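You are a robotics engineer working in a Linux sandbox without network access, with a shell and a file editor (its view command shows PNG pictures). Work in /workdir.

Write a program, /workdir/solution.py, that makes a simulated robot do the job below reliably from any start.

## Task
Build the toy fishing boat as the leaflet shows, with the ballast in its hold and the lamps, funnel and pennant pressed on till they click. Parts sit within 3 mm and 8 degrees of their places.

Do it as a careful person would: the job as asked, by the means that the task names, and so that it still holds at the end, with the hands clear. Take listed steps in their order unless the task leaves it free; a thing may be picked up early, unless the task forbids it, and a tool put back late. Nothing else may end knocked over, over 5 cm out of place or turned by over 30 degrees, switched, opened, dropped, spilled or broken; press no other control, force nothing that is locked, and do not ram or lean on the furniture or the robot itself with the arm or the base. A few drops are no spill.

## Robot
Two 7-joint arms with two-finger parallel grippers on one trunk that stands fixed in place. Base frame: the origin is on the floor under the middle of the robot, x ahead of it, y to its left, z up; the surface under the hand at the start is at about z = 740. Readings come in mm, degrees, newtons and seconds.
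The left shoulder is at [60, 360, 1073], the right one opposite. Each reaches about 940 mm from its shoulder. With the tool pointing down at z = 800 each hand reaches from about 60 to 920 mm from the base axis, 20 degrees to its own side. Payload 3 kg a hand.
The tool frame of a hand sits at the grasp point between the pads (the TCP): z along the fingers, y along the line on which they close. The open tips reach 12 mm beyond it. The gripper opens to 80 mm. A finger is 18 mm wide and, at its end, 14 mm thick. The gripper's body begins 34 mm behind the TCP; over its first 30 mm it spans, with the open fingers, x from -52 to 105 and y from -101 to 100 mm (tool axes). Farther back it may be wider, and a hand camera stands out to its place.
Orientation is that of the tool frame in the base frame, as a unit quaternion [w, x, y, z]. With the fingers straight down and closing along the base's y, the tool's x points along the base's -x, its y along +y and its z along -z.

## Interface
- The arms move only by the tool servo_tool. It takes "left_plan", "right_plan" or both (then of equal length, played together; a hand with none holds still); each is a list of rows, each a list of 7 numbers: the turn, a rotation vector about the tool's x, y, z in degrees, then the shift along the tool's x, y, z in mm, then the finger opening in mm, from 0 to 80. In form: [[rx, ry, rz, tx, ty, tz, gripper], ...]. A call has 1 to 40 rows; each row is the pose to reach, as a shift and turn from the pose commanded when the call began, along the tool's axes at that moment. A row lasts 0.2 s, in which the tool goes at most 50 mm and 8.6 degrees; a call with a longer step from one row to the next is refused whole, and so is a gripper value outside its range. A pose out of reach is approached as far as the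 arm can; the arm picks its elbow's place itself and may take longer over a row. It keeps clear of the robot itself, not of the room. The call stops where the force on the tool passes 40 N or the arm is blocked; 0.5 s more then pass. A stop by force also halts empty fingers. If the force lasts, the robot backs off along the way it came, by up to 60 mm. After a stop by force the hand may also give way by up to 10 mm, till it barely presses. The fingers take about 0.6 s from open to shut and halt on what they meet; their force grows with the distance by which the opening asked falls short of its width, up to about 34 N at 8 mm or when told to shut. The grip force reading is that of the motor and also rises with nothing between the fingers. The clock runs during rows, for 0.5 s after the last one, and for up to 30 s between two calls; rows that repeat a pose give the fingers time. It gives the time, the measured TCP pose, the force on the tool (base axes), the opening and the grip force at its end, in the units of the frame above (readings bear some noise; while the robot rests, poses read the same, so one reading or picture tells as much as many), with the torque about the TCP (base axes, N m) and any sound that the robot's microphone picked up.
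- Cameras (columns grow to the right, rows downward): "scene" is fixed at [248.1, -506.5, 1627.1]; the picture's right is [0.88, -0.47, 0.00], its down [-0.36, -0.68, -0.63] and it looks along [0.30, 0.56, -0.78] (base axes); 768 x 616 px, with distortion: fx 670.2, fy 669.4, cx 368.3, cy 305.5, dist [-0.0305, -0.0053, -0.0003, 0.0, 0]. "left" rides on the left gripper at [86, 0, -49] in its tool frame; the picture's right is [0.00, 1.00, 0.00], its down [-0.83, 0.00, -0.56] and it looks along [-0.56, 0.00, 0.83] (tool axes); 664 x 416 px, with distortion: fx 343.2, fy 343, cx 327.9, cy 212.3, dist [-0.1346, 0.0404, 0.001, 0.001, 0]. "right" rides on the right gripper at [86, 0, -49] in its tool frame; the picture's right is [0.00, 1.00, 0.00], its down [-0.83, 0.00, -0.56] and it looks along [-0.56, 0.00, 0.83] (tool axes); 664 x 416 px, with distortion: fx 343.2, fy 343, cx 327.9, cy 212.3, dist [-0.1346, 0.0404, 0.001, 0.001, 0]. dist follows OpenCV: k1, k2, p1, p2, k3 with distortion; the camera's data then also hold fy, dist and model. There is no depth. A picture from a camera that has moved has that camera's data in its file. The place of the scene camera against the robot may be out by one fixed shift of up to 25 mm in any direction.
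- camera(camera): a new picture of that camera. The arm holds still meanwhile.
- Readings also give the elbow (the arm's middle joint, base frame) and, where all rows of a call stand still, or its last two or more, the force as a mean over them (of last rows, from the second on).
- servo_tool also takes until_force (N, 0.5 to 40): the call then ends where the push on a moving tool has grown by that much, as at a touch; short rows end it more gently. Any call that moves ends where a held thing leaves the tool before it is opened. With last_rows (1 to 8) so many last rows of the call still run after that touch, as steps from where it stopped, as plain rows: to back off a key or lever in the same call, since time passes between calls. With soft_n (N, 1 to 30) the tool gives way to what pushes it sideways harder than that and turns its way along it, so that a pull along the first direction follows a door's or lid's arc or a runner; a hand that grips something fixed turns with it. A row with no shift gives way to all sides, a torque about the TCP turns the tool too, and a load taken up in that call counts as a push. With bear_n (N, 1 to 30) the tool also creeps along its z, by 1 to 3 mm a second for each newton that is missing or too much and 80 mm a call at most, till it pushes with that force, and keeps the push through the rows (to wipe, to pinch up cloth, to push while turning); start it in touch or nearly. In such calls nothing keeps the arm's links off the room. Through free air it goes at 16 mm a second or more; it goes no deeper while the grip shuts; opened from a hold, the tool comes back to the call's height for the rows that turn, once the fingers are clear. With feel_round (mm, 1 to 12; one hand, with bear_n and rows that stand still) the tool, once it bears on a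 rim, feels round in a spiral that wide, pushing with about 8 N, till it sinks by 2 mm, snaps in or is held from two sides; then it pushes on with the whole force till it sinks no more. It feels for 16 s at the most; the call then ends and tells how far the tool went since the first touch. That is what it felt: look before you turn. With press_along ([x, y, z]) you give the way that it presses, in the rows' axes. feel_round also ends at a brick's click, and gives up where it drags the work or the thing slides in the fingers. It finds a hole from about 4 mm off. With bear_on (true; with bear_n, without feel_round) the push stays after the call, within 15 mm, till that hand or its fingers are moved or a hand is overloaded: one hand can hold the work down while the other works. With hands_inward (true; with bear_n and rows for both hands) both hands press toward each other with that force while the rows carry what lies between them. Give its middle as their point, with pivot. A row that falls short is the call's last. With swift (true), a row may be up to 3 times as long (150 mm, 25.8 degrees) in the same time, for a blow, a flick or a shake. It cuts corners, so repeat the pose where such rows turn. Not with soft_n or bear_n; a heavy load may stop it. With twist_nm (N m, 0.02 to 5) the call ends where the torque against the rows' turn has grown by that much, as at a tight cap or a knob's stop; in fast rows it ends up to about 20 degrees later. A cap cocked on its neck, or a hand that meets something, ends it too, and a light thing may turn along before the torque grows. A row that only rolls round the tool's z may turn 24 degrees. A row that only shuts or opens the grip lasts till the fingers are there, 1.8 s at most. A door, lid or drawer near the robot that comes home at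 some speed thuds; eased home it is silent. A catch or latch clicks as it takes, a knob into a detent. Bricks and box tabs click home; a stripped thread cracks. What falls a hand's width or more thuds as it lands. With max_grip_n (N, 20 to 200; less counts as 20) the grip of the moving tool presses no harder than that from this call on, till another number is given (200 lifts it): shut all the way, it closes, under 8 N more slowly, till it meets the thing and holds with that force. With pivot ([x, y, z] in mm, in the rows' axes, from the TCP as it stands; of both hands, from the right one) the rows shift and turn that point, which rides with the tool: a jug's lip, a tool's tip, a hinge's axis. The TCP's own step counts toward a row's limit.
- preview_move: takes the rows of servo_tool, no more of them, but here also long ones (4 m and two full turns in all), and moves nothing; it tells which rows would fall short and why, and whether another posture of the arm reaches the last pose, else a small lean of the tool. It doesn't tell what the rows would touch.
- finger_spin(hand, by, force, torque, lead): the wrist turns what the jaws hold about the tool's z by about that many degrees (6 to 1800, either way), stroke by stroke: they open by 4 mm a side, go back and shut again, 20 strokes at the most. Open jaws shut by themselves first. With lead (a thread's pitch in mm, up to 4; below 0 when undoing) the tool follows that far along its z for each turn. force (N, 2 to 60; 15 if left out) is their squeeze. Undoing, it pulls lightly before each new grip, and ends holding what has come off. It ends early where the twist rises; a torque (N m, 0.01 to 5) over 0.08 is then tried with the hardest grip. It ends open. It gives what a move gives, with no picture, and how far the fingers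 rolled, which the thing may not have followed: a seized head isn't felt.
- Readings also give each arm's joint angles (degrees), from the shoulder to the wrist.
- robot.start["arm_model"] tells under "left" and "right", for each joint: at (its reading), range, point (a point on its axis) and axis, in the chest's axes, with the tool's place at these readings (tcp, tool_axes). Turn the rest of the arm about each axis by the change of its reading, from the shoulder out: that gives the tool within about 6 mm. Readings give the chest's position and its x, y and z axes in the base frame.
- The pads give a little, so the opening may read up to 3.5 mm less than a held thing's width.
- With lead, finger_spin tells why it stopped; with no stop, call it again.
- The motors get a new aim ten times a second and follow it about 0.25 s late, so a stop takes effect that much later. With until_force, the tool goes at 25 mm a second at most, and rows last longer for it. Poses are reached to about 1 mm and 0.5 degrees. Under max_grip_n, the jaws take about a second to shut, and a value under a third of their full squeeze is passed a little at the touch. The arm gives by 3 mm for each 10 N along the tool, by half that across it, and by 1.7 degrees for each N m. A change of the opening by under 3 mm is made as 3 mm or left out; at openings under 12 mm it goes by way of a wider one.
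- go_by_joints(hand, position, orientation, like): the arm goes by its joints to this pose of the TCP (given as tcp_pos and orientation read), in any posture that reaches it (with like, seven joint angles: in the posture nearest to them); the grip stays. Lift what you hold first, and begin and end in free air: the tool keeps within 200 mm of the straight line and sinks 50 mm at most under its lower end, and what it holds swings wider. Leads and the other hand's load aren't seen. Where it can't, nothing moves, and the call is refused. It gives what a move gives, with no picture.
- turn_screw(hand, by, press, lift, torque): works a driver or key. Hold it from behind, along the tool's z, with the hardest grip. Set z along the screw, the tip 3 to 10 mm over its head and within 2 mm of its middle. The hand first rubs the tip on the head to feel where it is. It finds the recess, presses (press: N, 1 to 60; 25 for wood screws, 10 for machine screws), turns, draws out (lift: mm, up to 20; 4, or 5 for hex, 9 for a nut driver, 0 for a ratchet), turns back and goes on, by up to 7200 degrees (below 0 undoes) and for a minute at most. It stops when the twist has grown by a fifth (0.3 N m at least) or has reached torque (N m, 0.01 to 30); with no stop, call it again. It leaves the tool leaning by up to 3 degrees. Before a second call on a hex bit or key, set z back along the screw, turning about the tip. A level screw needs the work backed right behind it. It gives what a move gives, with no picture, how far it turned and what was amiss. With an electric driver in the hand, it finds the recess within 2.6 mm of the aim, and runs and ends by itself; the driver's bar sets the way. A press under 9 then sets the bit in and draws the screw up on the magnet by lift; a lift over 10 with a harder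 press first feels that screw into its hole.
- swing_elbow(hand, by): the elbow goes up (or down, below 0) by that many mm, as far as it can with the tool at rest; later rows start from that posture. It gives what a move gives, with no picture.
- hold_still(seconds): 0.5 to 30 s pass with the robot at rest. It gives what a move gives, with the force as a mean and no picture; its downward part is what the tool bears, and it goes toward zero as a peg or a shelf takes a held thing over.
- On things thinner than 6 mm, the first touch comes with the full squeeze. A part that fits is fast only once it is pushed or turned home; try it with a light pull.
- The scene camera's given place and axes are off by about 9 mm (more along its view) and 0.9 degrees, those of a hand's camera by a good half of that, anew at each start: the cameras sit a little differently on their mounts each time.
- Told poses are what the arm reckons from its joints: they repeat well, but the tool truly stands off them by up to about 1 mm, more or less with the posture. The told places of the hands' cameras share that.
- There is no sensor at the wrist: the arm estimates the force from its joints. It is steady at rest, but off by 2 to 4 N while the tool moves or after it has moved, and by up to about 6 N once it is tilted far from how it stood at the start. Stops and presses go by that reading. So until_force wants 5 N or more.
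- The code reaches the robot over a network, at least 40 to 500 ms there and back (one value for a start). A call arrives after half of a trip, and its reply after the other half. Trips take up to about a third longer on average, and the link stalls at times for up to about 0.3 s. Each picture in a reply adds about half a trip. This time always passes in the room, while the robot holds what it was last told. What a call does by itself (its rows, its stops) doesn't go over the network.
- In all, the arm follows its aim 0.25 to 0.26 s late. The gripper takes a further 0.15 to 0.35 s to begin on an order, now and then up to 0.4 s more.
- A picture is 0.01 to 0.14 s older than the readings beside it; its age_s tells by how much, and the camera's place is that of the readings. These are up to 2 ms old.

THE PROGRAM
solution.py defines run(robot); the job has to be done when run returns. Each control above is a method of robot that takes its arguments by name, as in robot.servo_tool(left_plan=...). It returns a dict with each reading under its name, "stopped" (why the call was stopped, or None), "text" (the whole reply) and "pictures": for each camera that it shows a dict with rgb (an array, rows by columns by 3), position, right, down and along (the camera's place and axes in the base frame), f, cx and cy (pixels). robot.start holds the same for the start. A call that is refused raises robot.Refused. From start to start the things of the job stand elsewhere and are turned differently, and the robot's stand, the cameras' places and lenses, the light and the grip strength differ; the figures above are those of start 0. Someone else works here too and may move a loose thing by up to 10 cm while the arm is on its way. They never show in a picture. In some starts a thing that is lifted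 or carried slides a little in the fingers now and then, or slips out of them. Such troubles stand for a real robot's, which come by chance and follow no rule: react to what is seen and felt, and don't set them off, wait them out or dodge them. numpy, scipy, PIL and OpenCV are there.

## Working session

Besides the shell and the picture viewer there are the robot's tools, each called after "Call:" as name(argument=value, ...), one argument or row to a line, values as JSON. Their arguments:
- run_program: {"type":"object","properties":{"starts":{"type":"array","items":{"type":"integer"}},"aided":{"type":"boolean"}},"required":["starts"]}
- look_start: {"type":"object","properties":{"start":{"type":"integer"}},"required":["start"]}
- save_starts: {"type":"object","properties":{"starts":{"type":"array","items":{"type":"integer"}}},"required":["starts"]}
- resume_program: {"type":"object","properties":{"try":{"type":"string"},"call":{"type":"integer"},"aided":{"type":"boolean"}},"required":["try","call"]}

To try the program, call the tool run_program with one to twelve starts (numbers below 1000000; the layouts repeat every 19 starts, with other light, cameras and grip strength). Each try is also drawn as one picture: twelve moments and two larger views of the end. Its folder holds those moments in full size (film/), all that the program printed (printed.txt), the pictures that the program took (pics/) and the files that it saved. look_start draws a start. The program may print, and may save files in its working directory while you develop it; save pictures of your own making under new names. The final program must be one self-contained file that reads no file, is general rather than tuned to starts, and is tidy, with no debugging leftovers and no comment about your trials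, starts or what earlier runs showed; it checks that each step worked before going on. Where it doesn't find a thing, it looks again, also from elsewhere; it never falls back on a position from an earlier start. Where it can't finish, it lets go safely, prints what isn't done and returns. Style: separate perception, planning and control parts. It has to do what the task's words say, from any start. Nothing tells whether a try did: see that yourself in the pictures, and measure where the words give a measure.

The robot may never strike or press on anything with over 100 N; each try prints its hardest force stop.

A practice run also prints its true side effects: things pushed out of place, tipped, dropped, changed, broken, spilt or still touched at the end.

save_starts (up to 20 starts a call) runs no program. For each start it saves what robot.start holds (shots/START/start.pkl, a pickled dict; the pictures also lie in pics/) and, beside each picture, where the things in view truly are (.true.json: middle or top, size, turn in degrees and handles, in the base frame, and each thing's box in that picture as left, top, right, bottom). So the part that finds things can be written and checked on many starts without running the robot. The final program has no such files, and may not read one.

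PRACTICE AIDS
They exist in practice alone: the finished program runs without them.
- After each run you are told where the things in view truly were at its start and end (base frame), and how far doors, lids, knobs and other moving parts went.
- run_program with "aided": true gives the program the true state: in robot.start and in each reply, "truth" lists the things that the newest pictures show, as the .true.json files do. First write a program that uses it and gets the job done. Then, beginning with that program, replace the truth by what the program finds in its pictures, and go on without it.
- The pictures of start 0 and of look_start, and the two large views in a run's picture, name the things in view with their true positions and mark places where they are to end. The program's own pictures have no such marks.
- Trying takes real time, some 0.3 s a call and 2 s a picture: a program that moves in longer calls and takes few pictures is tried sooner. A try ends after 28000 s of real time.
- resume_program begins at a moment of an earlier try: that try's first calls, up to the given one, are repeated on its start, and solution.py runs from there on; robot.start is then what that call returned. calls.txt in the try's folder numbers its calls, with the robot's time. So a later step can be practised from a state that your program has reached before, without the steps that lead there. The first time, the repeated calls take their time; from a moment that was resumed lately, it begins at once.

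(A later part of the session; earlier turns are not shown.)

```bash
cd /workdir && cat src/5_control.py src/6_job.py
```

```text
# ======================================================================================
# Control
# ======================================================================================

TOUCH = 7.0     # the force at which a guarded move ends


class Setback(Exception):
    """A step has not worked; its part is to be looked for and tried again."""


def line(start, goal, step):
    """Tool poses along the straight way to a goal."""
    shift, swing = goal[:3, 3] - start[:3, 3], turn_of(goal @ inv(start))
    rows = int(np.ceil(max(norm(shift) / step, norm(swing) / min(7, step), 1)))
    return [pose(start[:3, 3] + share * shift, turn(share * swing) @ start[:3, :3])
            for share in np.arange(1, rows + 1) / rows]


class Arm:
    """One arm, with its gripper and its camera."""
    ROWS = 24

    def __init__(self, robot, side):
        self.robot, self.side, self.camera = robot, side, Camera()
        self.bias = np.zeros(3)     # the tool's place as pictures tell it, less its reading
        self.lag = np.zeros(3)      # the place that it is commanded to, less that where it is
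        self.opening = 80.0
        self.held = None            # the move whose part is in the fingers
        self.clicked = False
        self.note(robot.start)

    @property
    def commanded(self):
        return pose(self.lag) @ self.tool

    def note(self, reply, aimed=None):
        w, x, y, z = reply[f'{self.side}_orientation']
        self.reading = np.array(reply[f'{self.side}_tcp_pos'], float)
        self.tool = pose(self.reading + self.bias, Rotation.from_quat([x, y, z, w]).as_matrix())
        self.joints = np.array(reply[f'{self.side}_joint angles'], float)
        self.width, self.stopped = reply[f'{self.side}_width'], reply.get('stopped')
        short = np.zeros(3) if aimed is None or self.stopped else (aimed - self.tool)[:3, 3]
        self.lag = 0.7 * short * (norm(short) < 2)
        self.clicked |= any(word in row for row in reply.get('text', '').splitlines() if row.startswith('heard')
                            for word in ('snap', 'click'))

    def look(self):
        view = View(self.robot.camera(camera=self.side)['pictures'][self.side], self.camera, self.width)
        self.tool, self.bias = view.tool, view.tool[:3, 3] - self.reading
        return view

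    def play(self, path, **options):
        """Takes the tool through the poses; tells whether it got to the last without a stop."""
        poses = [self.commanded] + path + path[-1:]
        for first in range(0, len(poses) - 1, self.ROWS):
            goals = np.array(poses[first + 1:first + 1 + self.ROWS])
            steps = inv(poses[first]) @ goals
            rows = np.c_[turn_of(steps), steps[:, :3, 3], np.full(len(steps), self.opening)]
            try:
                self.note(self.robot.servo_tool(**{f'{self.side}_plan': rows.tolist()}, **options), goals[-1])
            except self.robot.Refused as refusal:
                raise Setback(f'a move was refused: {refusal}') from None
            if self.held and (self.width < self.held.grip.width - 4.5 or 'left the tool' in (self.stopped or '')):
                raise Setback('it has slipped out of the fingers')
            if self.stopped:
                return False
        return True

    def follow(self, path):
        """Goes along a path that is meant to be free."""
        if not self.play(path):
            raise Setback(f'the {self.side} arm was stopped: {self.stopped}')
        if norm(self.tool[:3, 3] - path[-1][:3, 3]) > 12:
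            raise Setback(f'the {self.side} arm fell short')

    def move(self, goal, step=25.0):
        self.follow(line(self.tool, goal, step))

    def feel(self, path, force=TOUCH):
        """Goes along a path till the tool meets something; tells whether it did."""
        return not self.play(path, until_force=force)

    def feel_round(self, down):
        """Bears on a rim in this direction, and circles on it till the held part sinks."""
        self.play([self.commanded], bear_n=9, feel_round=3.5, press_along=(down @ self.tool[:3, :3]).tolist())

    def set_opening(self, opening):
        self.opening = float(np.clip(opening, 0, 80))
        self.play([self.commanded])

    def raise_elbow(self):
        try:
            self.note(self.robot.swing_elbow(hand=self.side, by=150))
        except self.robot.Refused as refusal:
            raise Setback(f'the elbow would not rise: {refusal}') from None

    def go_by_joints(self, goal, joints):
        """Goes to a pose high over the table, in the posture nearest to these joint angles."""
        x, y, z, w = Rotation.from_matrix(goal[:3, :3]).as_quat()
        with suppress(self.robot.Refused):
            self.note(self.robot.go_by_joints(hand=self.side, position=goal[:3, 3].tolist(),
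                                              orientation=[w, x, y, z], like=joints.tolist()))


# ======================================================================================
# The job
# ======================================================================================

class Builder:
    """Looks the table over, then fits one part after another."""
    TRIES = 9

    def __init__(self, robot):
        chest = pose(robot.start['chest position'], np.array(robot.start['chest axes']).T)
        self.arms = {side: Arm(robot, side) for side in SIDES}
        self.parts, self.scene, self.last_seen, self.rounds = kit(), Scene(), {}, count()
        self.planner = Planner({side: Kinematics(robot.start['arm_model'][side], chest) for side in SIDES}, self.scene)

    def build(self):
        """Does the job; gives the parts that are not on the boat."""
        self.survey()
        for part in self.parts:
            if not self.install(part):
                break
        for arm in self.arms.values():
            with suppress(Setback):
                self.park(arm)
        return [part for part in self.parts if part not in self.scene.fitted]

    # Getting about

    def travel(self, arm, goal, load=None):
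        """Takes the hand through the air. Where its posture would get awkward, the arm stops to raise its elbow."""
        for stops_left in (2, 1, 0):
            if elbow_swing(arm.joints) > (0.25 if stops_left == 2 else 0.1):
                arm.raise_elbow()
            route = self.planner.route(arm.side, arm.tool, arm.joints, goal, max(arm.opening, arm.width), load)
            if route is None:
                raise Setback('there is no free way')
            if route.easy or not stops_left or len(route.path) < 6:
                return arm.follow(route.path)
            arm.follow(route.path[:len(route.path) // 2])

    def park(self, arm, load=None):
        """Takes the hand to its parking place, in a natural posture; if need be straight up and then by the joints."""
        parking = self.planner.parking(arm.side)
        try:
            if norm(arm.tool[:3, 3] - parking[:3, 3]) > 20:
                self.travel(arm, parking, load)
            if not self.planner.twisted(arm.joints):
                return
        except Setback:
            arm.play(line(arm.tool, raised(arm.tool, max(parking[2, 3] - arm.tool[2, 3], 0)), 20))
        if arm.tool[2, 3] < parking[2, 3] - 150:
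            raise Setback(f'the {arm.side} arm is stuck')
        arm.go_by_joints(parking, self.planner.kinematics[arm.side].solve(parking[None])[0][0])

    def ready(self, side):
        """The arm of this side, in a natural posture and with the other out of its way."""
        for arm in self.arms.values():
            if arm.side != side or self.planner.twisted(arm.joints):
                self.park(arm)
        return self.arms[side]

    # Looking

    def look_from(self, side, tools):
        """Views from those of the tool poses that can be reached."""
        arm, views = self.ready(side), []
        arm.opening = 80.0
        for tool in tools:
            with suppress(Setback):
                self.travel(arm, tool)
                views.append(arm.look())
        return views

    def overview(self):
        number = next(self.rounds)
        return [view for side in SIDES for view in self.look_from(side, self.planner.overlooks(side, number))]

    def survey(self):
        views = []
        for _ in range(3):
            views += self.overview()
            if self.scene.find_hull(views):
                break
        else:
            raise Setback('the hull is not to be seen')
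        for side in reversed(SIDES):
            views += self.look_from(side, self.planner.hull_views(side))
        self.scene.calibrate(views)
        self.scene.take_stock(self.parts, views)

    def locate(self, part):
        """Looks for a loose part around the place where it last was, and then all over the table."""
        near = self.scene.loose.pop(part, self.last_seen.get(part))
        if near is not None:
            near = near[:3, 3]
            side = 'left' if near[1] > self.scene.hull[1, 3] / 2 else 'right'
            views = self.look_from(side, self.planner.views_around(side, near))
            seat = self.scene.seat(part)
            if not part.snaps and self.scene.confirm(part, seat, views_of(seat[:3, 3], views, [])):
                return
            if self.scene.find_fallen(part, views, around(near, 170)):
                return
        if not self.scene.find_fallen(part, self.overview(), Scene.AREA):
            raise Setback('it is not to be seen')

    # Handling

    def install(self, part):
        """Gets a part onto the boat, by as many moves as that takes; tells whether it is there."""
        setbacks, doubtful = 0, part not in self.scene.loose
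        for _ in range(2 * self.TRIES):
            try:
                if doubtful:
                    self.locate(part)
                doubtful = False
                if part not in self.scene.fitted:
                    self.advance(part)
            except Setback as setback:
                print(f'{part.name}: {setback}')
                setbacks, doubtful = setbacks + 1, True
            if part in self.scene.fitted or setbacks == self.TRIES:
                break
        return part in self.scene.fitted

    def advance(self, part):
        """Makes the part's next move; the hand is empty afterwards, whatever happens."""
        move = self.planner.next_move(part)
        if move is None:
            raise Setback('there is no way to take it')
        arm = self.ready(move.side)
        try:
            move = self.take(arm, move)
            if move:
                (self.fit if move.final else self.put_down)(arm, move)
        except Setback:
            self.planner.failures.append((part, move.side, move.put if arm.held else move.pick))
            if arm.held:
                self.scene.tumbled.add(part)
                self.get_rid(arm, arm.held)
            raise

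    def get_rid(self, arm, move):
        """Empties the hand after a setback: a part that is still in it goes back on the table."""
        def holding():
            return arm.width > move.grip.width - 4.5

        for attempt in range(3):
            if holding() and arm.held:
                with suppress(Setback):
                    arm.move(raised(arm.tool, 15), 4)
                    if attempt:
                        self.park(arm, move.load)
                    self.put_down(arm, self.planner.way_out(move, arm.tool) or replace(move, goal=move.start))
        if arm.held:
            arm.held, self.last_seen[move.part] = None, arm.tool @ move.hold
            if holding():
                arm.feel(line(arm.tool, raised(arm.tool, TABLE_Z - arm.tool[2, 3]), 5))
            arm.set_opening(move.span + GAPS[2])
            arm.play(line(arm.tool, raised(arm.tool, 40), 8))

    def sight(self, arm, move):
        """Looks at the part on the way down to it; gives the move as it now has to be, or None if it needs a new plan."""
        part, scene, views = move.part, self.scene, []
        planned = scene.loose[part]
        for height in LOOK_HEIGHTS:
            if views:
                arm.move(backed(move.pick, height))
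            else:
                try:
                    self.travel(arm, backed(move.pick, height))
                except Setback:
                    self.park(arm)
                    self.travel(arm, backed(move.pick, height))
            before = scene.loose[part]
            views.append(arm.look())
            scene.refresh(views[-1], part)
            if not scene.recognise(part, views):
                raise Setback('it is not where it was')
            move = replace(move, start=move.start @ inv(before) @ scene.loose[part])
            if differs(part, planned, scene.loose[part]):
                return None
        return move

    def take(self, arm, move):
        """Picks the part up; gives the move with the hold that it has, or None if it needs a new plan."""
        part = move.part
        arm.opening = self.planner.opening(move, move.pick, move.span)
        move = self.sight(arm, move)
        if move is None:
            return None
        far, near = backed(move.pick, LOOK_HEIGHTS[1] - 8), backed(move.pick, 6)
        arm.feel(line(arm.tool, far, 4) + line(far, near, 4) + line(near, move.pick, 1.5))
        if norm(arm.tool[:3, 3] - move.pick[:3, 3]) > 3:
            self.retreat(arm)
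            raise Setback('the fingers met something on the way down')
        arm.set_opening(0)
        if arm.stopped:
            arm.opening = arm.width
            arm.move(raised(arm.tool, 2))
            arm.set_opening(0)
        if not move.grip.width - 3.5 < arm.width < move.span + 2:
            arm.set_opening(move.span + GAPS[1])
            self.retreat(arm)
            raise Setback('the fingers did not shut on it')
        hold = centred(inv(arm.tool) @ move.start, move.grip)
        arm.held = move = replace(move, hold=hold, gripped=hold)
        del self.scene.loose[part]
        arm.move(move.carry[0], 6)
        return move

    def retreat(self, arm, distance=55):
        arm.play(line(arm.tool, backed(arm.tool, 15), 5) + line(backed(arm.tool, 15), backed(arm.tool, distance), 20))

    def let_go(self, arm, move):
        arm.held, self.last_seen[move.part] = None, arm.tool @ move.hold
        arm.set_opening(self.planner.opening(move, arm.tool, arm.width + 0.6))
        self.retreat(arm)

    def check_hold(self, arm, move):
        """Looks at the held part; gives the move with its hold as seen, and the view."""
        view = arm.look()
        held = find_in_hand(move.part, move.grip, move.gripped, view)
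        if held.edges > 0.4:
            arm.held = move = replace(move, hold=held.pose)
        view.fingers += moved_solids(view.tool @ move.hold, move.part.shape.solids)
        return move, view

    def put_down(self, arm, move):
        part = move.part
        self.travel(arm, move.carry[1], move.load)
        near = raised(move.put, 6)
        arm.feel(line(arm.tool, near, 4) + line(near, raised(move.put, -3), 1), 5)
        placed = arm.tool @ move.hold
        self.let_go(arm, move)
        self.scene.loose[part] = part.settled(placed)

    def align(self, arm, move, views):
        """Looks at the held part and at its seat; gives the move as it has to be."""
        move, view = self.check_hold(arm, move)
        views[1:] = [view]
        spin = inv(self.scene.seat(move.part)) @ move.goal
        if not self.scene.track_boat(views) and not move.part.on_mast:
            raise Setback('the boat is not where it was')
        if move.part.on_mast and not self.scene.track_mast(views[-1:]):
            raise Setback('the mast is not where it was')
        return replace(move, goal=self.scene.seat(move.part) @ spin)

    def insert(self, arm, move, offset):
        """Lowers the held part, and feels for the opening where it stands on a rim.

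        Tells whether it got down, or so far onto its guide that it slides the rest of the way.
        """
        part, low = move.part, 3.5 + move.part.snaps
        above = move.over(part.lead + 3, offset)
        arm.feel(line(arm.tool, above, 1.5) + line(above, move.over(-5, offset), 1.5))
        for _ in range(0 if part.on_mast or part.name == 'mast' else 3):
            height = self.height_over_seat(arm, move)
            if height > low:
                arm.feel_round(-move.goal[:3, 2])
            if self.height_over_seat(arm, move) > height - 1.5:
                break
        return self.height_over_seat(arm, move) < (low if part.snaps else max(low, part.lead / 2 - 2))

    def fit(self, arm, move):
        """Brings the held part to its seat, presses it home and lets go."""
        part, views = move.part, []
        self.travel(arm, move.carry[1], move.load)
        move = self.align(arm, move, views)
        arm.move(move.over(part.lead + 5), 12)
        arm.clicked = False
        for offset in PECKS if part.on_mast or part.name == 'mast' else (PECKS[0], PECKS[6], PECKS[7]):
            move = self.align(arm, move, views)
            if self.insert(arm, move, offset):
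                break
            arm.move(raised(arm.tool, part.lead + 5 - self.height_over_seat(arm, move)), 4)
        else:
            raise Setback('it does not go onto its seat')
        for force in (18, 25, 32) if part.snaps else ():
            if not arm.clicked:
                arm.feel(line(arm.tool, pose(-23 * move.goal[:3, 2]) @ arm.tool, 1.1), force)
        if part.snaps and not arm.clicked:
            raise Setback('it does not click')
        self.let_go(arm, move)
        if part.snaps:
            self.scene.note_fitted(part, move.goal)
        elif not self.scene.confirm(part, move.goal, [arm.look()]):
            raise Setback('it is not seen on its seat')
        if part.on_mast and part.turns:
            self.trim(arm, move)

    def trim(self, arm, move):
        """Sets the mast right by the pennant on it, till it is upright and the flag points to the bow."""
        scene, part, overturn = self.scene, move.part, 0.0
        for attempt, allowed in enumerate((3, 3, 3, 3.5, 4, 4.5, 5, 5.5)):
            views = [arm.look()]
            scene.track_boat(views), scene.track_mast(views)
            proper = scene.hull @ pose(scene.mast.seat) @ pose(part.seat)
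            off = twist_of(inv(proper) @ scene.seat(part))
            if norm(off[:2]) < 1.8 and abs(off[5]) < allowed:
                return
            overturn -= 0.6 * off[5] * (attempt > 0)
            move = replace(move, start=scene.seat(part), goal=proper @ pose(axes=rot('z', overturn)))
            arm.move(backed(move.pick, 45), 10)
            if not arm.feel(line(arm.tool, move.pick, 3)):
                arm.set_opening(0)
                arm.feel(line(arm.tool, move.put, 1))
            self.let_go(arm, move)

    @staticmethod
    def height_over_seat(arm, move):
        return (inv(move.goal) @ arm.tool @ move.hold)[2, 3]


def run(robot):
    try:
        missing = [part.name for part in Builder(robot).build()]
    except Setback as setback:
        missing = [f'the whole boat ({setback})']
    print('Not done: ' + ', '.join(missing) if missing else 'The boat is built.')
```

```bash
cd /workdir && cat src/2_kit.py
```

```text
# ======================================================================================
# The kit, as the leaflet shows it
# ======================================================================================

TABLE_Z = 740.0
DECK_HEIGHT, BLOCK_FLOOR = 57.0, 8.0

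# The ranges of hue, saturation and brightness that each colour shows, measured against the table's grey.
PALETTE = {
    'table': ((-180, 180), (-1, 0.05), (-0.9, 0.3)),
    'white': ((-180, 180), (-1, 0.2), (0.28, 9)),
    'black': ((-180, 180), (-1, 0.25), (-9, -0.5)),
    'steel': ((90, 155), (0.03, 0.14), (-1.5, 0.4)),
    'paper': ((-100, -20), (0.04, 0.24), (-0.9, 0.5)),
    'red': ((-24, 10), (0.3, 9), (-9, 9)),
    'orange': ((-52, -15), (0.3, 9), (-9, 9)),
    'yellow': ((-88, -66), (0.3, 9), (-9, 9)),
    'brass': ((-92, -56), (0.25, 9), (-9, 9)),
    'wood': ((-72, -42), (0.25, 1.0), (-0.7, 9)),
    'brown': ((-72, -36), (0.3, 9), (-9, -0.1)),
    'green': ((-162, -120), (0.25, 9), (-9, 9)),
    'teal': ((-190, -158), (0.15, 9), (-9, 9)),
    'blue': ((95, 150), (0.2, 9), (-9, 9)),
}
COLOURS = tuple(PALETTE)

# The hull's frame lies in the deck: x to the bow, y to port.
DECK_RIM = ((176.5, 0), (158.4, 14.6), (135.2, 27.8), (105.2, 39.8), (70.2, 48.8), (30.2, 53.9), (-19.8, 54.9),
            (-75.5, 53.6), (-129.4, 49.0), (-163.8, 42.6), (-174.9, 36.2))
HOLD_X, MAST_X, POST_X, PIN_X, FORK_X, BOLLARD_X, PEG_Y = 67.0, 124.0, 6.0, -42.0, -100.0, -150.0, 42.0
HOLD_DEPTH, MAST_DEPTH, MAST_SHOULDER, MAST_LENGTH = 28.0, 28.0, 96.0, 122.0


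def hull_shape():
    rim = np.array(DECK_RIM + tuple((x, -y) for x, y in DECK_RIM[:0:-1]))
    rings = [np.c_[rim, np.full(len(rim), z)] for z in (-45, -22, -2, 0)]
    hull = Shape(3.0).add(rings, ('black', 'blue', 'wood'), edges=False)
    body = hull.solids.pop()
    around_hold = ((1, 0, 0, HOLD_X - 26), (-1, 0, 0, -HOLD_X - 26), (0, 1, 0, -20), (0, -1, 0, -20))
    hull.solids += [np.r_[body, [plane]] for plane in around_hold]
    hull.outline(rings[-1], UP, wooden=True).hole(rectangle(52, 40, 0, (HOLD_X, 0)))
    hull.spacing = 1.5
    hull.hole(circle(6.5, 0, (MAST_X, 0)))
    hull.add(box(10, 10, 0, 56.5, (POST_X, 0)) + [rectangle(7, 7, 58.5, (POST_X, 0))], 'wood')
    for x, y, radius, bottom, top in ((POST_X, 0, 2.5, 58.5, 68), (PIN_X, 0, 3, 0, 42), (POST_X, PEG_Y, 2.5, 0, 8.5),
                                      (POST_X, -PEG_Y, 2.5, 0, 8.5), (BOLLARD_X, 0, 7.5, 0, 14.5)):
        hull.add(lathe(((radius, bottom), (radius, top - 1), (radius - 1, top)), (x, y), 16), 'wood')
    for y, dx in product((-26, 26), (-6.5, 6.5)):
        hull.add(box(5, 5, 0, 25.3, (FORK_X + dx, y)), 'white', edges=False)
    return hull


def stand_shape():
    stand = Shape(5.0).add(box(372, 150, -DECK_HEIGHT, -45), 'brown')
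    for (x, y), side in product(((-147, 54), (116, 46)), (-1, 1)):
        stand.add(lathe(((6.5, -45), (6.5, -8)), (x, side * y), 8), 'wood')
    return stand


def leaflet_shape():
    """The folded card, from the middle of its front foot, x away from the reader."""
    gable = np.array([(0, 0), (193, 0), (98, 265), (95, 265)], float)
    return Shape(9.0).add([np.c_[gable[:, 0], np.full(4, y), gable[:, 1]] for y in (210, -210)], 'paper')


def page_shape():
    """What the leaflet is told by: its lower front, with bare table before it and at its sides."""
    page, leaning = Shape(6.0), pose(axes=rot('y', -70.3))
    page.add(box(120, 420, -1, 0, (60, 0)), 'paper', leaning).add(box(30, 420, -1, 0, (-15, 0)), 'table', edges=False)
    for side in (-1, 1):
        page.add(box(120, 40, -1, 0, (60, 230 * side)), 'table', leaning, edges=False)
    page.solids, page.edges = [], page.edges[(page.edges[:, 2] < 110) & (page.edges[:, 12] > 0)]
    return page


def block_shape():
    return Shape().add(box(60, 60, 0, 28), 'wood').hole(circle(7, 28))


def ballast_shape():
    return Shape(rounding=1.2).add(box(50, 38, 0, 7.8), 'steel').add(box(24, 5.8, 7.8, 20), 'steel')


def hatch_shape():
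    hatch = Shape(rounding=0.5).add(box(50, 38, 0, 7), 'green').add(box(58, 48, 7, 11), 'green')
    return hatch.add(lathe(((6, 11), (6, 22), (5, 23))), 'wood')


def lamp_shape(colour):
    profile = ((6.3, 0), (7, 1), (7, 3.7), (7, 15.2), (5.5, 18.3), (2.7, 19.8))
    return Shape(1.0).add(lathe(profile), ('brass',) * 2 + (colour,) * 3).hole(circle(3, 0), -UP)


def lifebuoy_shape():
    buoy = Shape(1.5)
    a = np.radians(np.arange(17) * 22.5 - 90)
    buoy.add(lathe(np.c_[13 + 5 * np.cos(a), 5 + 5 * np.sin(a)]), 'orange', convex=False, buried=(16,))
    buoy.skin[heading(buoy.skin.T) % 90 > 54, 6] = COLOURS.index('white')
    for yaw in range(0, 360, 30):
        piece = Shape().add(lathe(((4.5, -3), (4.5, 3)), corners=8), 'orange',
                            pose(axes=rot('z', yaw)) @ pose((13, 0, 5), rot('x', 90)), edges=False)
        buoy.solids += piece.solids
    return buoy


def drum_shape():
    axle = pose((0, 0, 15), rot('x', 90))
    drum = Shape(1.5).add(lathe(((12.5, -18), (12.5, 18))), 'teal', axle)
    for a, b in ((-22, -18), (18, 22)):
        drum.add(lathe(((16.2, a), (16.2, b)), corners=8, phase=0.5), 'wood', axle)
    for a, b in ((-32, -22), (22, 32)):
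        drum.add(lathe(((3, a), (3, b)), corners=16), 'brass', axle)
    return drum


def house_shape():
    house = Shape(rounding=1.3).add(box(90, 52, 0, 24), 'white')
    for z, normal in ((24, UP), (0, -UP)):
        house.hole(rectangle(11.3, 11.3, z, (23, 0)), normal).hole(circle(3.75, z, (-25, 0)), normal)
    for x, side in product((-28.5, -9.5, 9.5, 28.5), (-1, 1)):
        wall = pose((x, 26 * side, 13.5), rot('x', -90 * side))
        house.hole(apply(wall, circle(5, 0)), wall[:3, 2])
    return house


def slab_shape(side, height, colour):
    slab = Shape(rounding=1.4).add(box(side, side, 0, height), colour)
    return slab.hole(rectangle(11.4, 11.4, height)).hole(rectangle(11.4, 11.4, 0), -UP)


def wheelhouse_shape():
    wheelhouse = slab_shape(42, 26, 'yellow')
    for yaw, along in product(range(0, 360, 90), (-12.5, 0, 12.5)):
        wall = pose(axes=rot('z', yaw)) @ pose((21, along, 17.2), rot('y', 90))
        wheelhouse.hole(apply(wall, rectangle(9.5, 9.5, 0)), wall[:3, 2])
    return wheelhouse


def funnel_shape():
    profile = ((12, 0), (12, 20.3), (12, 28.4), (12, 37), (11, 38))
    return Shape(1.5, 0.8).add(lathe(profile), ('black', 'white', 'black', 'black')).hole(circle(3.5, 0), -UP)


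def mast_shape():
    mast = Shape(1.5).add(lathe(((5, 0), (6, 1), (6, MAST_SHOULDER))), 'brown')
    return mast.add(lathe(((3, MAST_SHOULDER), (3, MAST_LENGTH - 1), (2.2, MAST_LENGTH))), 'brown')


def tub_shape():
    tub = Shape(1.2).add(lathe(((8, 0), (8, 5))), 'white', buried=(1,)).add(lathe(((12, 5), (11.8, 14))), 'white')
    return tub.hole(circle(3.45, 14)).hole(circle(3.45, 0), -UP)


def pennant_shape():
    pennant = Shape(1.0).add(lathe(((6.8, 0), (7.5, 1), (7.5, 12), (3.6, 15))), 'brass')
    pennant.add(lathe(((3.5, 15), (3.5, 34), (2.7, 35)), corners=16), 'brass').hole(circle(3.3, 0), -UP)
    flag, staff = ((3.5, 16.3), (34, 25), (34, 25.4), (3.5, 32.7)), len(pennant.edges)
    pennant.add([[(x, y, z) for x, z in flag] for y in (0.6, -0.6)], 'red').edges[staff:, 12] = 0
    return pennant


@dataclass(eq=False)
class Grip:
    """Where the pads may take a part, in its frame."""
    point: tuple
    width: float
    across: tuple = None        # the line on which the fingers close, or
    around: tuple = (0, 0, 1)   # the axis of a round place, which they may close on from any side
    floor: float = 0.0          # how low the fingertips may go on the upright part


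@dataclass(eq=False)
class Part:
    name: str
    shape: Shape
    colours: tuple              # the colours to look for it by, the most telling first
    seat: tuple                 # its place on the hull, or on the mast
    lead: float                 # how far above the seat it begins to engage
    turns: int                  # how many turns about its z look alike; 0 if it is round
    grips: tuple
    sides: tuple = ()           # its directions that may point up when it is laid down
    tumbles: tuple = ()         # and those that may do so only after a fall
    topple: float = 20.0        # how far it may lean when let go, and still fall onto its foot
    snaps: bool = False
    on_mast: bool = False

    @cached_property
    def rests(self):
        return [np.eye(4)] + [self.lying(np.array(up, float)) for up in self.sides + self.tumbles]

    def lying(self, up):
        """Its pose on a surface at z = 0, with this direction up."""
        axis = np.cross(up, UP) if abs(unit(up)[2]) < 0.999 else np.array([1.0, 0, 0])
        axes = turn(unit(axis) * angle_between(up, UP))
        return pose(-(self.shape.corners @ axes[2]).min() * UP, axes)

    def settled(self, placed):
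        """How it comes to rest on the table when it is let go in this pose."""
        up = placed[2, :3]
        ups = [rot('z', yaw) @ rest[2, :3] for rest in self.rests
               for yaw in (np.arange(0, 360, 360 / self.turns) if self.turns else [heading(up) - heading(rest[2])])]
        nearest = placed[:3, :3] @ max(ups, key=lambda other: other @ up)
        axes = turn(unit(np.cross(nearest, UP)) * angle_between(nearest, UP)) @ placed[:3, :3]
        return on_table(self, axes, apply(placed, self.shape.middle)[:2])


def on_table(part, axes, spot):
    """The part's pose with these axes when it touches the table, its middle over the spot."""
    return pose(np.r_[spot - (axes @ part.shape.middle)[:2], TABLE_Z - (part.shape.corners @ axes[2]).min()], axes)


def kit():
    """The loose parts, in the leaflet's order."""
    x, y, z, under = (1, 0, 0), (0, 1, 0), (0, 0, 1), (0, 0, -1)
    lamp_grips = (Grip((0, 0, 13.5), 14, floor=2), Grip((0, 0, 10), 20, z))

    def lamp(name, colour, seat):
        return Part(name, lamp_shape(colour), (colour,), seat, 9, 0, lamp_grips, (x,), snaps=True)

    return [
        Part('ballast', ballast_shape(), ('steel',), (HOLD_X, 0, -HOLD_DEPTH), HOLD_DEPTH, 2,
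             (Grip((0, 0, 17), 5.8, y, floor=8.5), Grip((0, 0, 4), 38, y), Grip((0, 0, 4), 50, x)),
             tumbles=((0, -12.2, -16.1),), topple=66),
        lamp('starboard lamp', 'green', (POST_X, -PEG_Y, 0)),
        lamp('port lamp', 'red', (POST_X, PEG_Y, 0)),
        Part('hatch cover', hatch_shape(), ('green',), (HOLD_X, 0, -7), 7, 2,
             (Grip((0, 0, 19), 12, floor=11), Grip((0, 0, 9), 48, y), Grip((0, 0, 9), 58, x)),
             tumbles=((0, -12, -19), (-12, 0, -24)), topple=72),
        Part('net drum', drum_shape(), ('teal',), (FORK_X, 0, 2), 11.5, 2,
             (Grip((0, 0, 15), 25, around=y), Grip((0, 0, 15), 64, y), Grip((0, 0, 25), 44, y, floor=18.5))),
        Part('lifebuoy', lifebuoy_shape(), ('orange',), (BOLLARD_X, 0, 0), 14.5, 4, (Grip((0, 0, 5), 36),)),
        Part('deck house', house_shape(), ('white',), (POST_X - 23, 0, 0), 68, 1,
             tuple(Grip((along, 0, 21), 52, y) for along in (-6, -12, -18, 6, -30, 18, 30)),
             tumbles=(under, x, (-1, 0, 0)), topple=40),
        Part('funnel', funnel_shape(), ('white', 'black'), (PIN_X, 0, 24), 18, 0,
             (Grip((0, 0, 24), 24), Grip((0, 0, 19), 38, z)), (x,), (under,), snaps=True),
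        Part('wheelhouse', wheelhouse_shape(), ('yellow',), (POST_X, 0, 24), 44, 4,
             (Grip((0, 0, 18), 42, x), Grip((0, 0, 18), 42, y)), tumbles=(x, under), topple=30),
        Part('roof', slab_shape(50, 9, 'red'), ('red',), (POST_X, 0, 50), 18, 4,
             (Grip((0, 0, 5), 50, x), Grip((0, 0, 5), 50, y))),
        lamp('roof lamp', 'white', (POST_X, 0, 59)),
        Part('mast', mast_shape(), ('brown',), (MAST_X, 0, -MAST_DEPTH), MAST_DEPTH, 0, (Grip((0, 0, 93), 12),),
             tumbles=(x,)),
        Part('lookout tub', tub_shape(), ('white',), (0, 0, MAST_SHOULDER), MAST_LENGTH - MAST_SHOULDER, 0,
             (Grip((0, 0, 10), 24),), tumbles=(x, under), on_mast=True),
        Part('pennant', pennant_shape(), ('brass', 'red'), (0, 0, MAST_SHOULDER + 14), MAST_LENGTH - MAST_SHOULDER - 14, 1,
             (Grip((0, 0, 6), 15), Grip((0, 0, 12), 15)),
             ((-0.14, 0.978, -0.156), (-0.14, -0.978, -0.156)), snaps=True, on_mast=True),
    ]
```

```bash
cd /workdir && sed -n 300,555p src/3_perception.py
```

```text
    placed, found = fit(shape, guess, views, (reach, reach, lean, lean, lean, 15), blockers,
                        pose(apply(guess, shape.middle)), np.geomspace(reach, 1.5, 2 + int(np.sqrt(reach) + 0.5)))
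    return Sighting(placed, found, *likeness(shape, placed, views, blockers, colour))


def search(shape, colour, rests, turns, views, area, blockers):
    """The best sighting of a shape in an area. Each rest is a pose that it may have there, but for place and yaw."""
    patch, guesses, found = shape.skin[shape.skin[:, 6] == COLOURS.index(colour)], [], []
    for rest in rests:
        middle = np.average(patch[:, :3], 0, np.maximum(patch[:, 3:6] @ rest[2, :3], 0.05))
        size = np.sqrt(np.prod(np.ptp(apply(rest, patch[:, :3]), axis=0)[:2]))
        alike = turns if abs(rest[2, 2]) > 0.99 else 1
        yaws = np.arange(0, 360 / alike, 15) if alike else np.zeros(1)
        floor, height = apply(rest, shape.corners)[:, 2].min(), apply(rest, middle)[2]
        for spot, merit in likely_spots(*colour_map(colour, views, area, floor, height, max(3, size / 12), blockers), size):
            near = views_of(spot, views, blockers)
            if near:
                poses = spread_out(pose(spot - apply(rest, middle)) @ rest, middle, NEIGHBOURS * 0.2 * size, yaws)
                gains = colour_gain(shape, poses, near) / (len(near) + 0.5)
                guesses.append((merit * gains.max(), poses.reshape(-1, 4, 4)[gains.argmax()], spot, middle, size, alike, near))
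    for rank, (_, start, spot, middle, size, alike, near) in enumerate(sorted(guesses, key=lambda guess: -guess[0])):
        best = best_of(found)
        if (best.merit > 0.76 or rank >= 3 + len(rests)) and norm(apply(best.pose, middle) - spot) > size:
            continue
        climbed = climb(shape, start, middle, near, 0.12 * size, 8 * bool(alike))
        here = [settle(shape, climbed, near, blockers, colour, 4 + size / 10)]
        if 0.15 < here[0].merit < 0.65:
            here.append(settle(shape, pose(spot - apply(climbed, middle)) @ climbed, near, blockers, colour, 8 + size / 5))
        if alike in (1, 2):
            other_way = spread_out(best_of(here).pose, shape.middle, NEIGHBOURS[:1], [180 / alike])[0, 0]
            here.append(settle(shape, other_way, near, blockers, colour, 4 + size / 10))
        found += here
    return best_of(found)


def unlevel(part, level, views, blockers):
    """The best sighting of a part that leans on something, from a level guess at its pose."""
    middle, found = apply(level, part.shape.middle), []
    near = views_of(middle, views, blockers, 4)
    for lean in np.r_[np.zeros((1, 3)), circle(18, 0, corners=6)]:
        placed = pose(middle + 0.2 * norm(lean) * UP, turn(lean)) @ pose(-middle) @ level
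        for _ in range(2):
            placed, edges = fit(part.shape, placed, near, (6, 6, 6, 15, 15, 15), blockers,
                                pose(apply(placed, part.shape.middle)), (10, 6, 4, 2.5, 1.5))
        sunk = TABLE_Z - apply(placed, part.shape.corners)[:, 2].min()
        if sunk < 6:
            found.append(Sighting(raised(placed, max(sunk, 0)), 0.8 * edges,
                                  *likeness(part.shape, placed, near, blockers, part.colours[0])))
    return best_of(found)


def find_leaflet(views):
    shifts = [(x, y, 0) for x, y in product(range(660, 1040, 20), range(-400, 450, 40))]
    poses = spread_out(pose(TABLE_Z * UP), np.zeros(3), shifts, range(-20, 21, 5))
    gains = colour_gain(PAGE, poses, views)
    starts = [climb(PAGE, poses[i, gains[i].argmax()], np.zeros(3), views, 12, 2) for i in np.argsort(-gains.max(1))[:3]]
    return settle(PAGE, best_of(settle(PAGE, start, views, [], reach=16) for start in starts).pose, views, [], reach=12)


def find_clutter(views, blockers):
    """Points that fill the space over whatever is neither table nor a known thing."""
    x, y = np.meshgrid(np.arange(480, 1200, 8.0), np.arange(-900, 900, 8.0), indexing='ij')
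    ground = np.stack([x, y, np.full(x.shape, TABLE_Z)], -1)
    seen, bare = np.zeros(x.shape), np.zeros(x.shape)
    for view in views:
        pixels, shown = view.pixels(ground, blockers)
        seen, bare = seen + shown, np.maximum(bare, shown * view.match(pixels, COLOURS.index('table')))
    taken = cv2.morphologyEx(np.uint8((seen > 0) & (bare < 0.3)), cv2.MORPH_OPEN, np.ones((6, 6)))
    rim = ground[(taken > cv2.erode(taken, np.ones((3, 3))))]
    return (rim[:, None] + np.arange(0, 260, 16)[:, None] * UP).reshape(-1, 3)


def find_in_hand(part, grip, hold, view):
    """An upright part's pose in the tool's frame, sought from where it was gripped and from where it may have slid."""
    gripped = view.tool @ hold
    ahead = unit(np.cross(view.tool[:3, 1], gripped[:3, 2]))
    pivot = pose(apply(gripped, grip.point), np.array([ahead, np.cross(gripped[:3, 2], ahead), gripped[:3, 2]]).T)
    spins = (0, -3, 3, -7, 7) if part.turns and not grip.across and grip.around[2] else (0,)
    lean = 1.5 if part.name == 'mast' else 0.1

    def attempt(shift, spin, slide=0, swing=None):
        start = pivot @ pose((shift, 0, -slide), rot('y', swing or 0) @ rot('z', spin)) @ inv(pivot) @ gripped
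        spread = (0.7, 0.3, 1 if slide else 0.12, lean, lean if swing is None else 2, 0.6 * len(spins))
        placed, found = fit(part.shape, start, [view], spread, [], pivot, (6, 4, 2.5, 1.5))
        off = twist_of(inv(pivot) @ placed @ inv(gripped) @ pivot)
        oddness = 0.02 * off[0] ** 2 + 0.1 * bool(slide) + 0.06 * (swing is not None) + abs(off[4:]) @ (0.012, 0.008)
        return found - oddness, off[5], Sighting(inv(view.tool) @ placed, found)

    merit, spin, best = max((attempt(*how) for how in product((0, -1, 1, -2, 2), spins)), key=itemgetter(0))
    others = product((0,), (spin,), (0, 2, 4, 6, 9), (None, -8, -3, 3, 8)) if merit < 0.85 else ()
    return max([(merit, spin, best)] + [attempt(*how) for how in others], key=itemgetter(0))[2]


def around(point, reach):
    return (point[0] - reach, point[0] + reach), (point[1] - reach, point[1] + reach)


class Scene:
    """What is known of the things in the room."""
    AREA = ((270, 1020), (-640, 700))

    def __init__(self):
        self.fixed = {}     # the hull, the leaflet and the mast's block: their poses by their shapes
        self.loose = {}     # the poses of loose parts
        self.fitted = {}    # the poses of fitted parts, on the hull
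        self.tumbled = set()    # the parts that may have fallen
        self.clutter = np.zeros((0, 3))

    @property
    def hull(self):
        return self.fixed[HULL]

    def things(self, without=None):
        things = list(self.fixed.items()) + ([(STAND, self.hull)] if HULL in self.fixed else [])
        things += [(part.shape, placed) for part, placed in self.loose.items()]
        things += [(part.shape, self.hull @ placed) for part, placed in self.fitted.items()]
        return [(shape, placed) for shape, placed in things if shape is not without]

    def blockers(self, without=None):
        return [solid for shape, placed in self.things(without) for solid in moved_solids(placed, shape.solids)]

    def obstacles(self, without=None):
        """Points on everything that stands about, each with the room to be added to it."""
        clouds = [(apply(placed, shape.cloud), 10 * (shape is LEAFLET)) for shape, placed in self.things(without)]
        return np.vstack([np.c_[cloud, np.full(len(cloud), room)] for cloud, room in clouds + [(self.clutter, 8)]])

    def seat(self, part):
        if part.on_mast:
            return self.hull @ self.fitted[self.mast] @ pose(part.seat)
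        return self.hull @ pose(part.seat)

    @property
    def mast(self):
        return next(part for part in self.fitted if part.name == 'mast')

    def find_hull(self, views):
        hull = search(HULL, 'wood', [pose((TABLE_Z + DECK_HEIGHT) * UP)], 1, views, self.AREA, [])
        leaflet = find_leaflet(views)
        self.fixed.update({shape: found.pose for shape, found in ((HULL, hull), (LEAFLET, leaflet)) if found.merit > 0.3})
        return HULL in self.fixed

    def calibrate(self, views):
        """Learns how the cameras sit on their mounts from many views of the hull."""
        self.fixed[HULL], found = fit(HULL, self.hull, views, (8, 8, 0.7, 0.1, 0.1, 3), [],
                                      reaches=(16, 10, 6, 4, 3, 2, 1.5, 1.5), calibrate=True)
        return found > 0.5

    def take_stock(self, parts, views):
        """Finds the parts, the larger ones first so that they aren't taken for smaller ones."""
        self.find_block(views, self.AREA)
        for part in sorted(parts, key=lambda part: -len(part.shape.skin) * part.shape.spacing ** 2):
            self.note_loose(part, self.on_table(part, views, self.AREA))
        self.clutter = find_clutter(views, self.blockers())

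    def find_block(self, views, area):
        block = search(BLOCK, 'wood', [pose(TABLE_Z * UP)], 4, views, area, self.blockers(BLOCK))
        if block.merit > SURE:
            self.fixed[BLOCK] = block.pose

    def on_table(self, part, views, area, height=TABLE_Z):
        """The best sighting of a part in an area of the table, or of another level."""
        rests = [raised(rest, height) for rest in part.rests[:None if part in self.tumbled else 1 + len(part.sides)]]
        if part.name == 'mast' and height == TABLE_Z:
            self.find_block(views, area)
            rests[0] = raised(rests[0], BLOCK_FLOOR)
        found = []
        for colour in part.colours:
            if best_of(found).merit < 0.7:
                found.append(search(part.shape, colour, rests, part.turns, views, area, self.blockers(part.shape)))
        return best_of(found)

    def note_loose(self, part, sighting, least=SURE):
        if sighting.merit > least:
            self.loose[part] = sighting.pose
        return sighting.merit > least

    def find_fallen(self, part, views, area):
        """Searches an area for a part that may lie on the stand or the boat, too, and may lean."""
        blockers, found = self.blockers(part.shape), [self.on_table(part, views, area)]
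        if found[0].edges < 0.8 or found[0].colours < 0.6:
            tops = {self.hull[2, 3] - 45, self.hull[2, 3]}
            tops |= {self.hull[2, 3] + apply(placed, other.shape.corners)[:, 2].max()
                     for other, placed in self.fitted.items() if other.name in ('deck house', 'roof')}
            found += [self.on_table(part, views, area, top) for top in tops]
            found += [unlevel(part, level.pose, views, blockers) for level in found if level.merit > 0.1]
            others = cKDTree(self.obstacles(part.shape)[:, :3])
            found[1:] = [one for one in found[1:] if others.query(apply(one.pose, part.shape.cloud))[0].min() < 7]
        return self.note_loose(part, best_of(found))

    def recognise(self, part, views):
        """Refines a loose part's pose, or finds it anew nearby; tells whether the newest view shows it."""
        blockers, known = self.blockers(part.shape), self.loose[part]
        flat = norm(twist_of(inv(known) @ part.settled(known))) < 2.5
        found = settle(part.shape, known, views, blockers, part.colours[0], 8, 0.25 if flat else 3)
        newest = settle(part.shape, found.pose, views[-1:], blockers, part.colours[0], 2)
        if newest.edges < 0.85 or part in self.tumbled:
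            other = self.on_table(part, views[-1:], around(apply(known, part.shape.middle), 130))
            if other.weight > 1.07 * newest.weight and self.note_loose(part, other):
                del views[:-1]
                return True
        self.loose[part] = found.pose
        return newest.merit > SURE or newest.edges > 0.65

    def refresh(self, view, besides):
        """Follows up the other loose parts if they aren't where this view should show them."""
        for part, placed in list(self.loose.items()):
            middle, blockers = apply(placed, part.shape.middle), self.blockers(part.shape)
            if part is not besides and view.pixels(apply(placed, part.shape.corners), blockers)[1].mean() > 0.7:
                if likeness(part.shape, placed, [view], blockers)[0] < 0.25:
                    self.note_loose(part, self.on_table(part, [view], around(middle, 150)), 0.62)

    def track_boat(self, views):
        """Refines the hull's pose by its own edges and those of the parts on it; tells whether the views show it."""
        boat, others = Shape().join(HULL, np.eye(4)), []
        for part, placed in self.fitted.items():
            if part.name in ('net drum', 'mast') or part.on_mast:
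                others += moved_solids(self.hull @ placed, part.shape.solids)
            else:
                boat.join(part.shape, placed)
        level = pose(np.r_[self.hull[:2, 3], TABLE_Z + DECK_HEIGHT], rot('z', heading(self.hull[:3, 0])))
        for shift, reaches in ((1, (6, 4, 2.5, 1.5)), (6, (24, 16, 10, 6, 4, 2.5, 1.5))):
            hull, found = fit(boat, level, views, (shift, shift, 0.2, 0.03, 0.03, 0.3 * shift), others, reaches=reaches)
            if found > 0.4:
                self.fixed[HULL] = hull
                return True
        return False

    def track_mast(self, views):
        """Refines how the mast leans and is turned in its hole; tells whether the views show it."""
        mast, rig = self.mast, Shape().join(self.mast.shape, np.eye(4))
        riders = [part for part in self.fitted if part.on_mast]
        for part in riders:
            rig.join(part.shape, pose(part.seat))
        solids = [solid for part, placed in self.fitted.items() if part is not mast and not part.on_mast
                  for solid in moved_solids(self.hull @ placed, part.shape.solids)]
        solids += moved_solids(self.hull, HULL.solids)
        spins = (0, -4, 4, -9, 9, -16, 16) if any(part.turns for part in riders) else (0,)
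        placed, found = max((fit(rig, self.hull @ pose(mast.seat, rot('z', spin)), views, (0.3, 0.3, 0.1, 2, 2, len(spins) - 0.99),
                                 solids, reaches=(16, 10, 6, 4, 2.5, 1.5)) for spin in spins), key=itemgetter(1))
        if found > 0.4:
            self.fitted[mast] = inv(self.hull) @ placed
            self.fitted.update({part: self.fitted[mast] @ pose(part.seat) for part in riders})
        return found > 0.4

    def confirm(self, part, goal, views):
        """Notes a part as fitted if the views show it on its seat, turned about as the goal is."""
        seen, edges = fit(part.shape, goal, views, (2, 2, 1, 2, 2, 4), self.blockers(part.shape), reaches=(8, 5, 3, 2, 1.5))
        off = twist_of(inv(goal) @ seen)
        if edges > 0.4 and norm(off[:3]) < 3.5 and norm(off[3:5]) < 8:
            self.note_fitted(part, goal @ pose(axes=rot('z', off[5])))
        return part in self.fitted

    def note_fitted(self, part, goal):
        self.fitted[part] = inv(self.hull) @ (goal if part.turns else self.seat(part))
        self.loose.pop(part, None)
```

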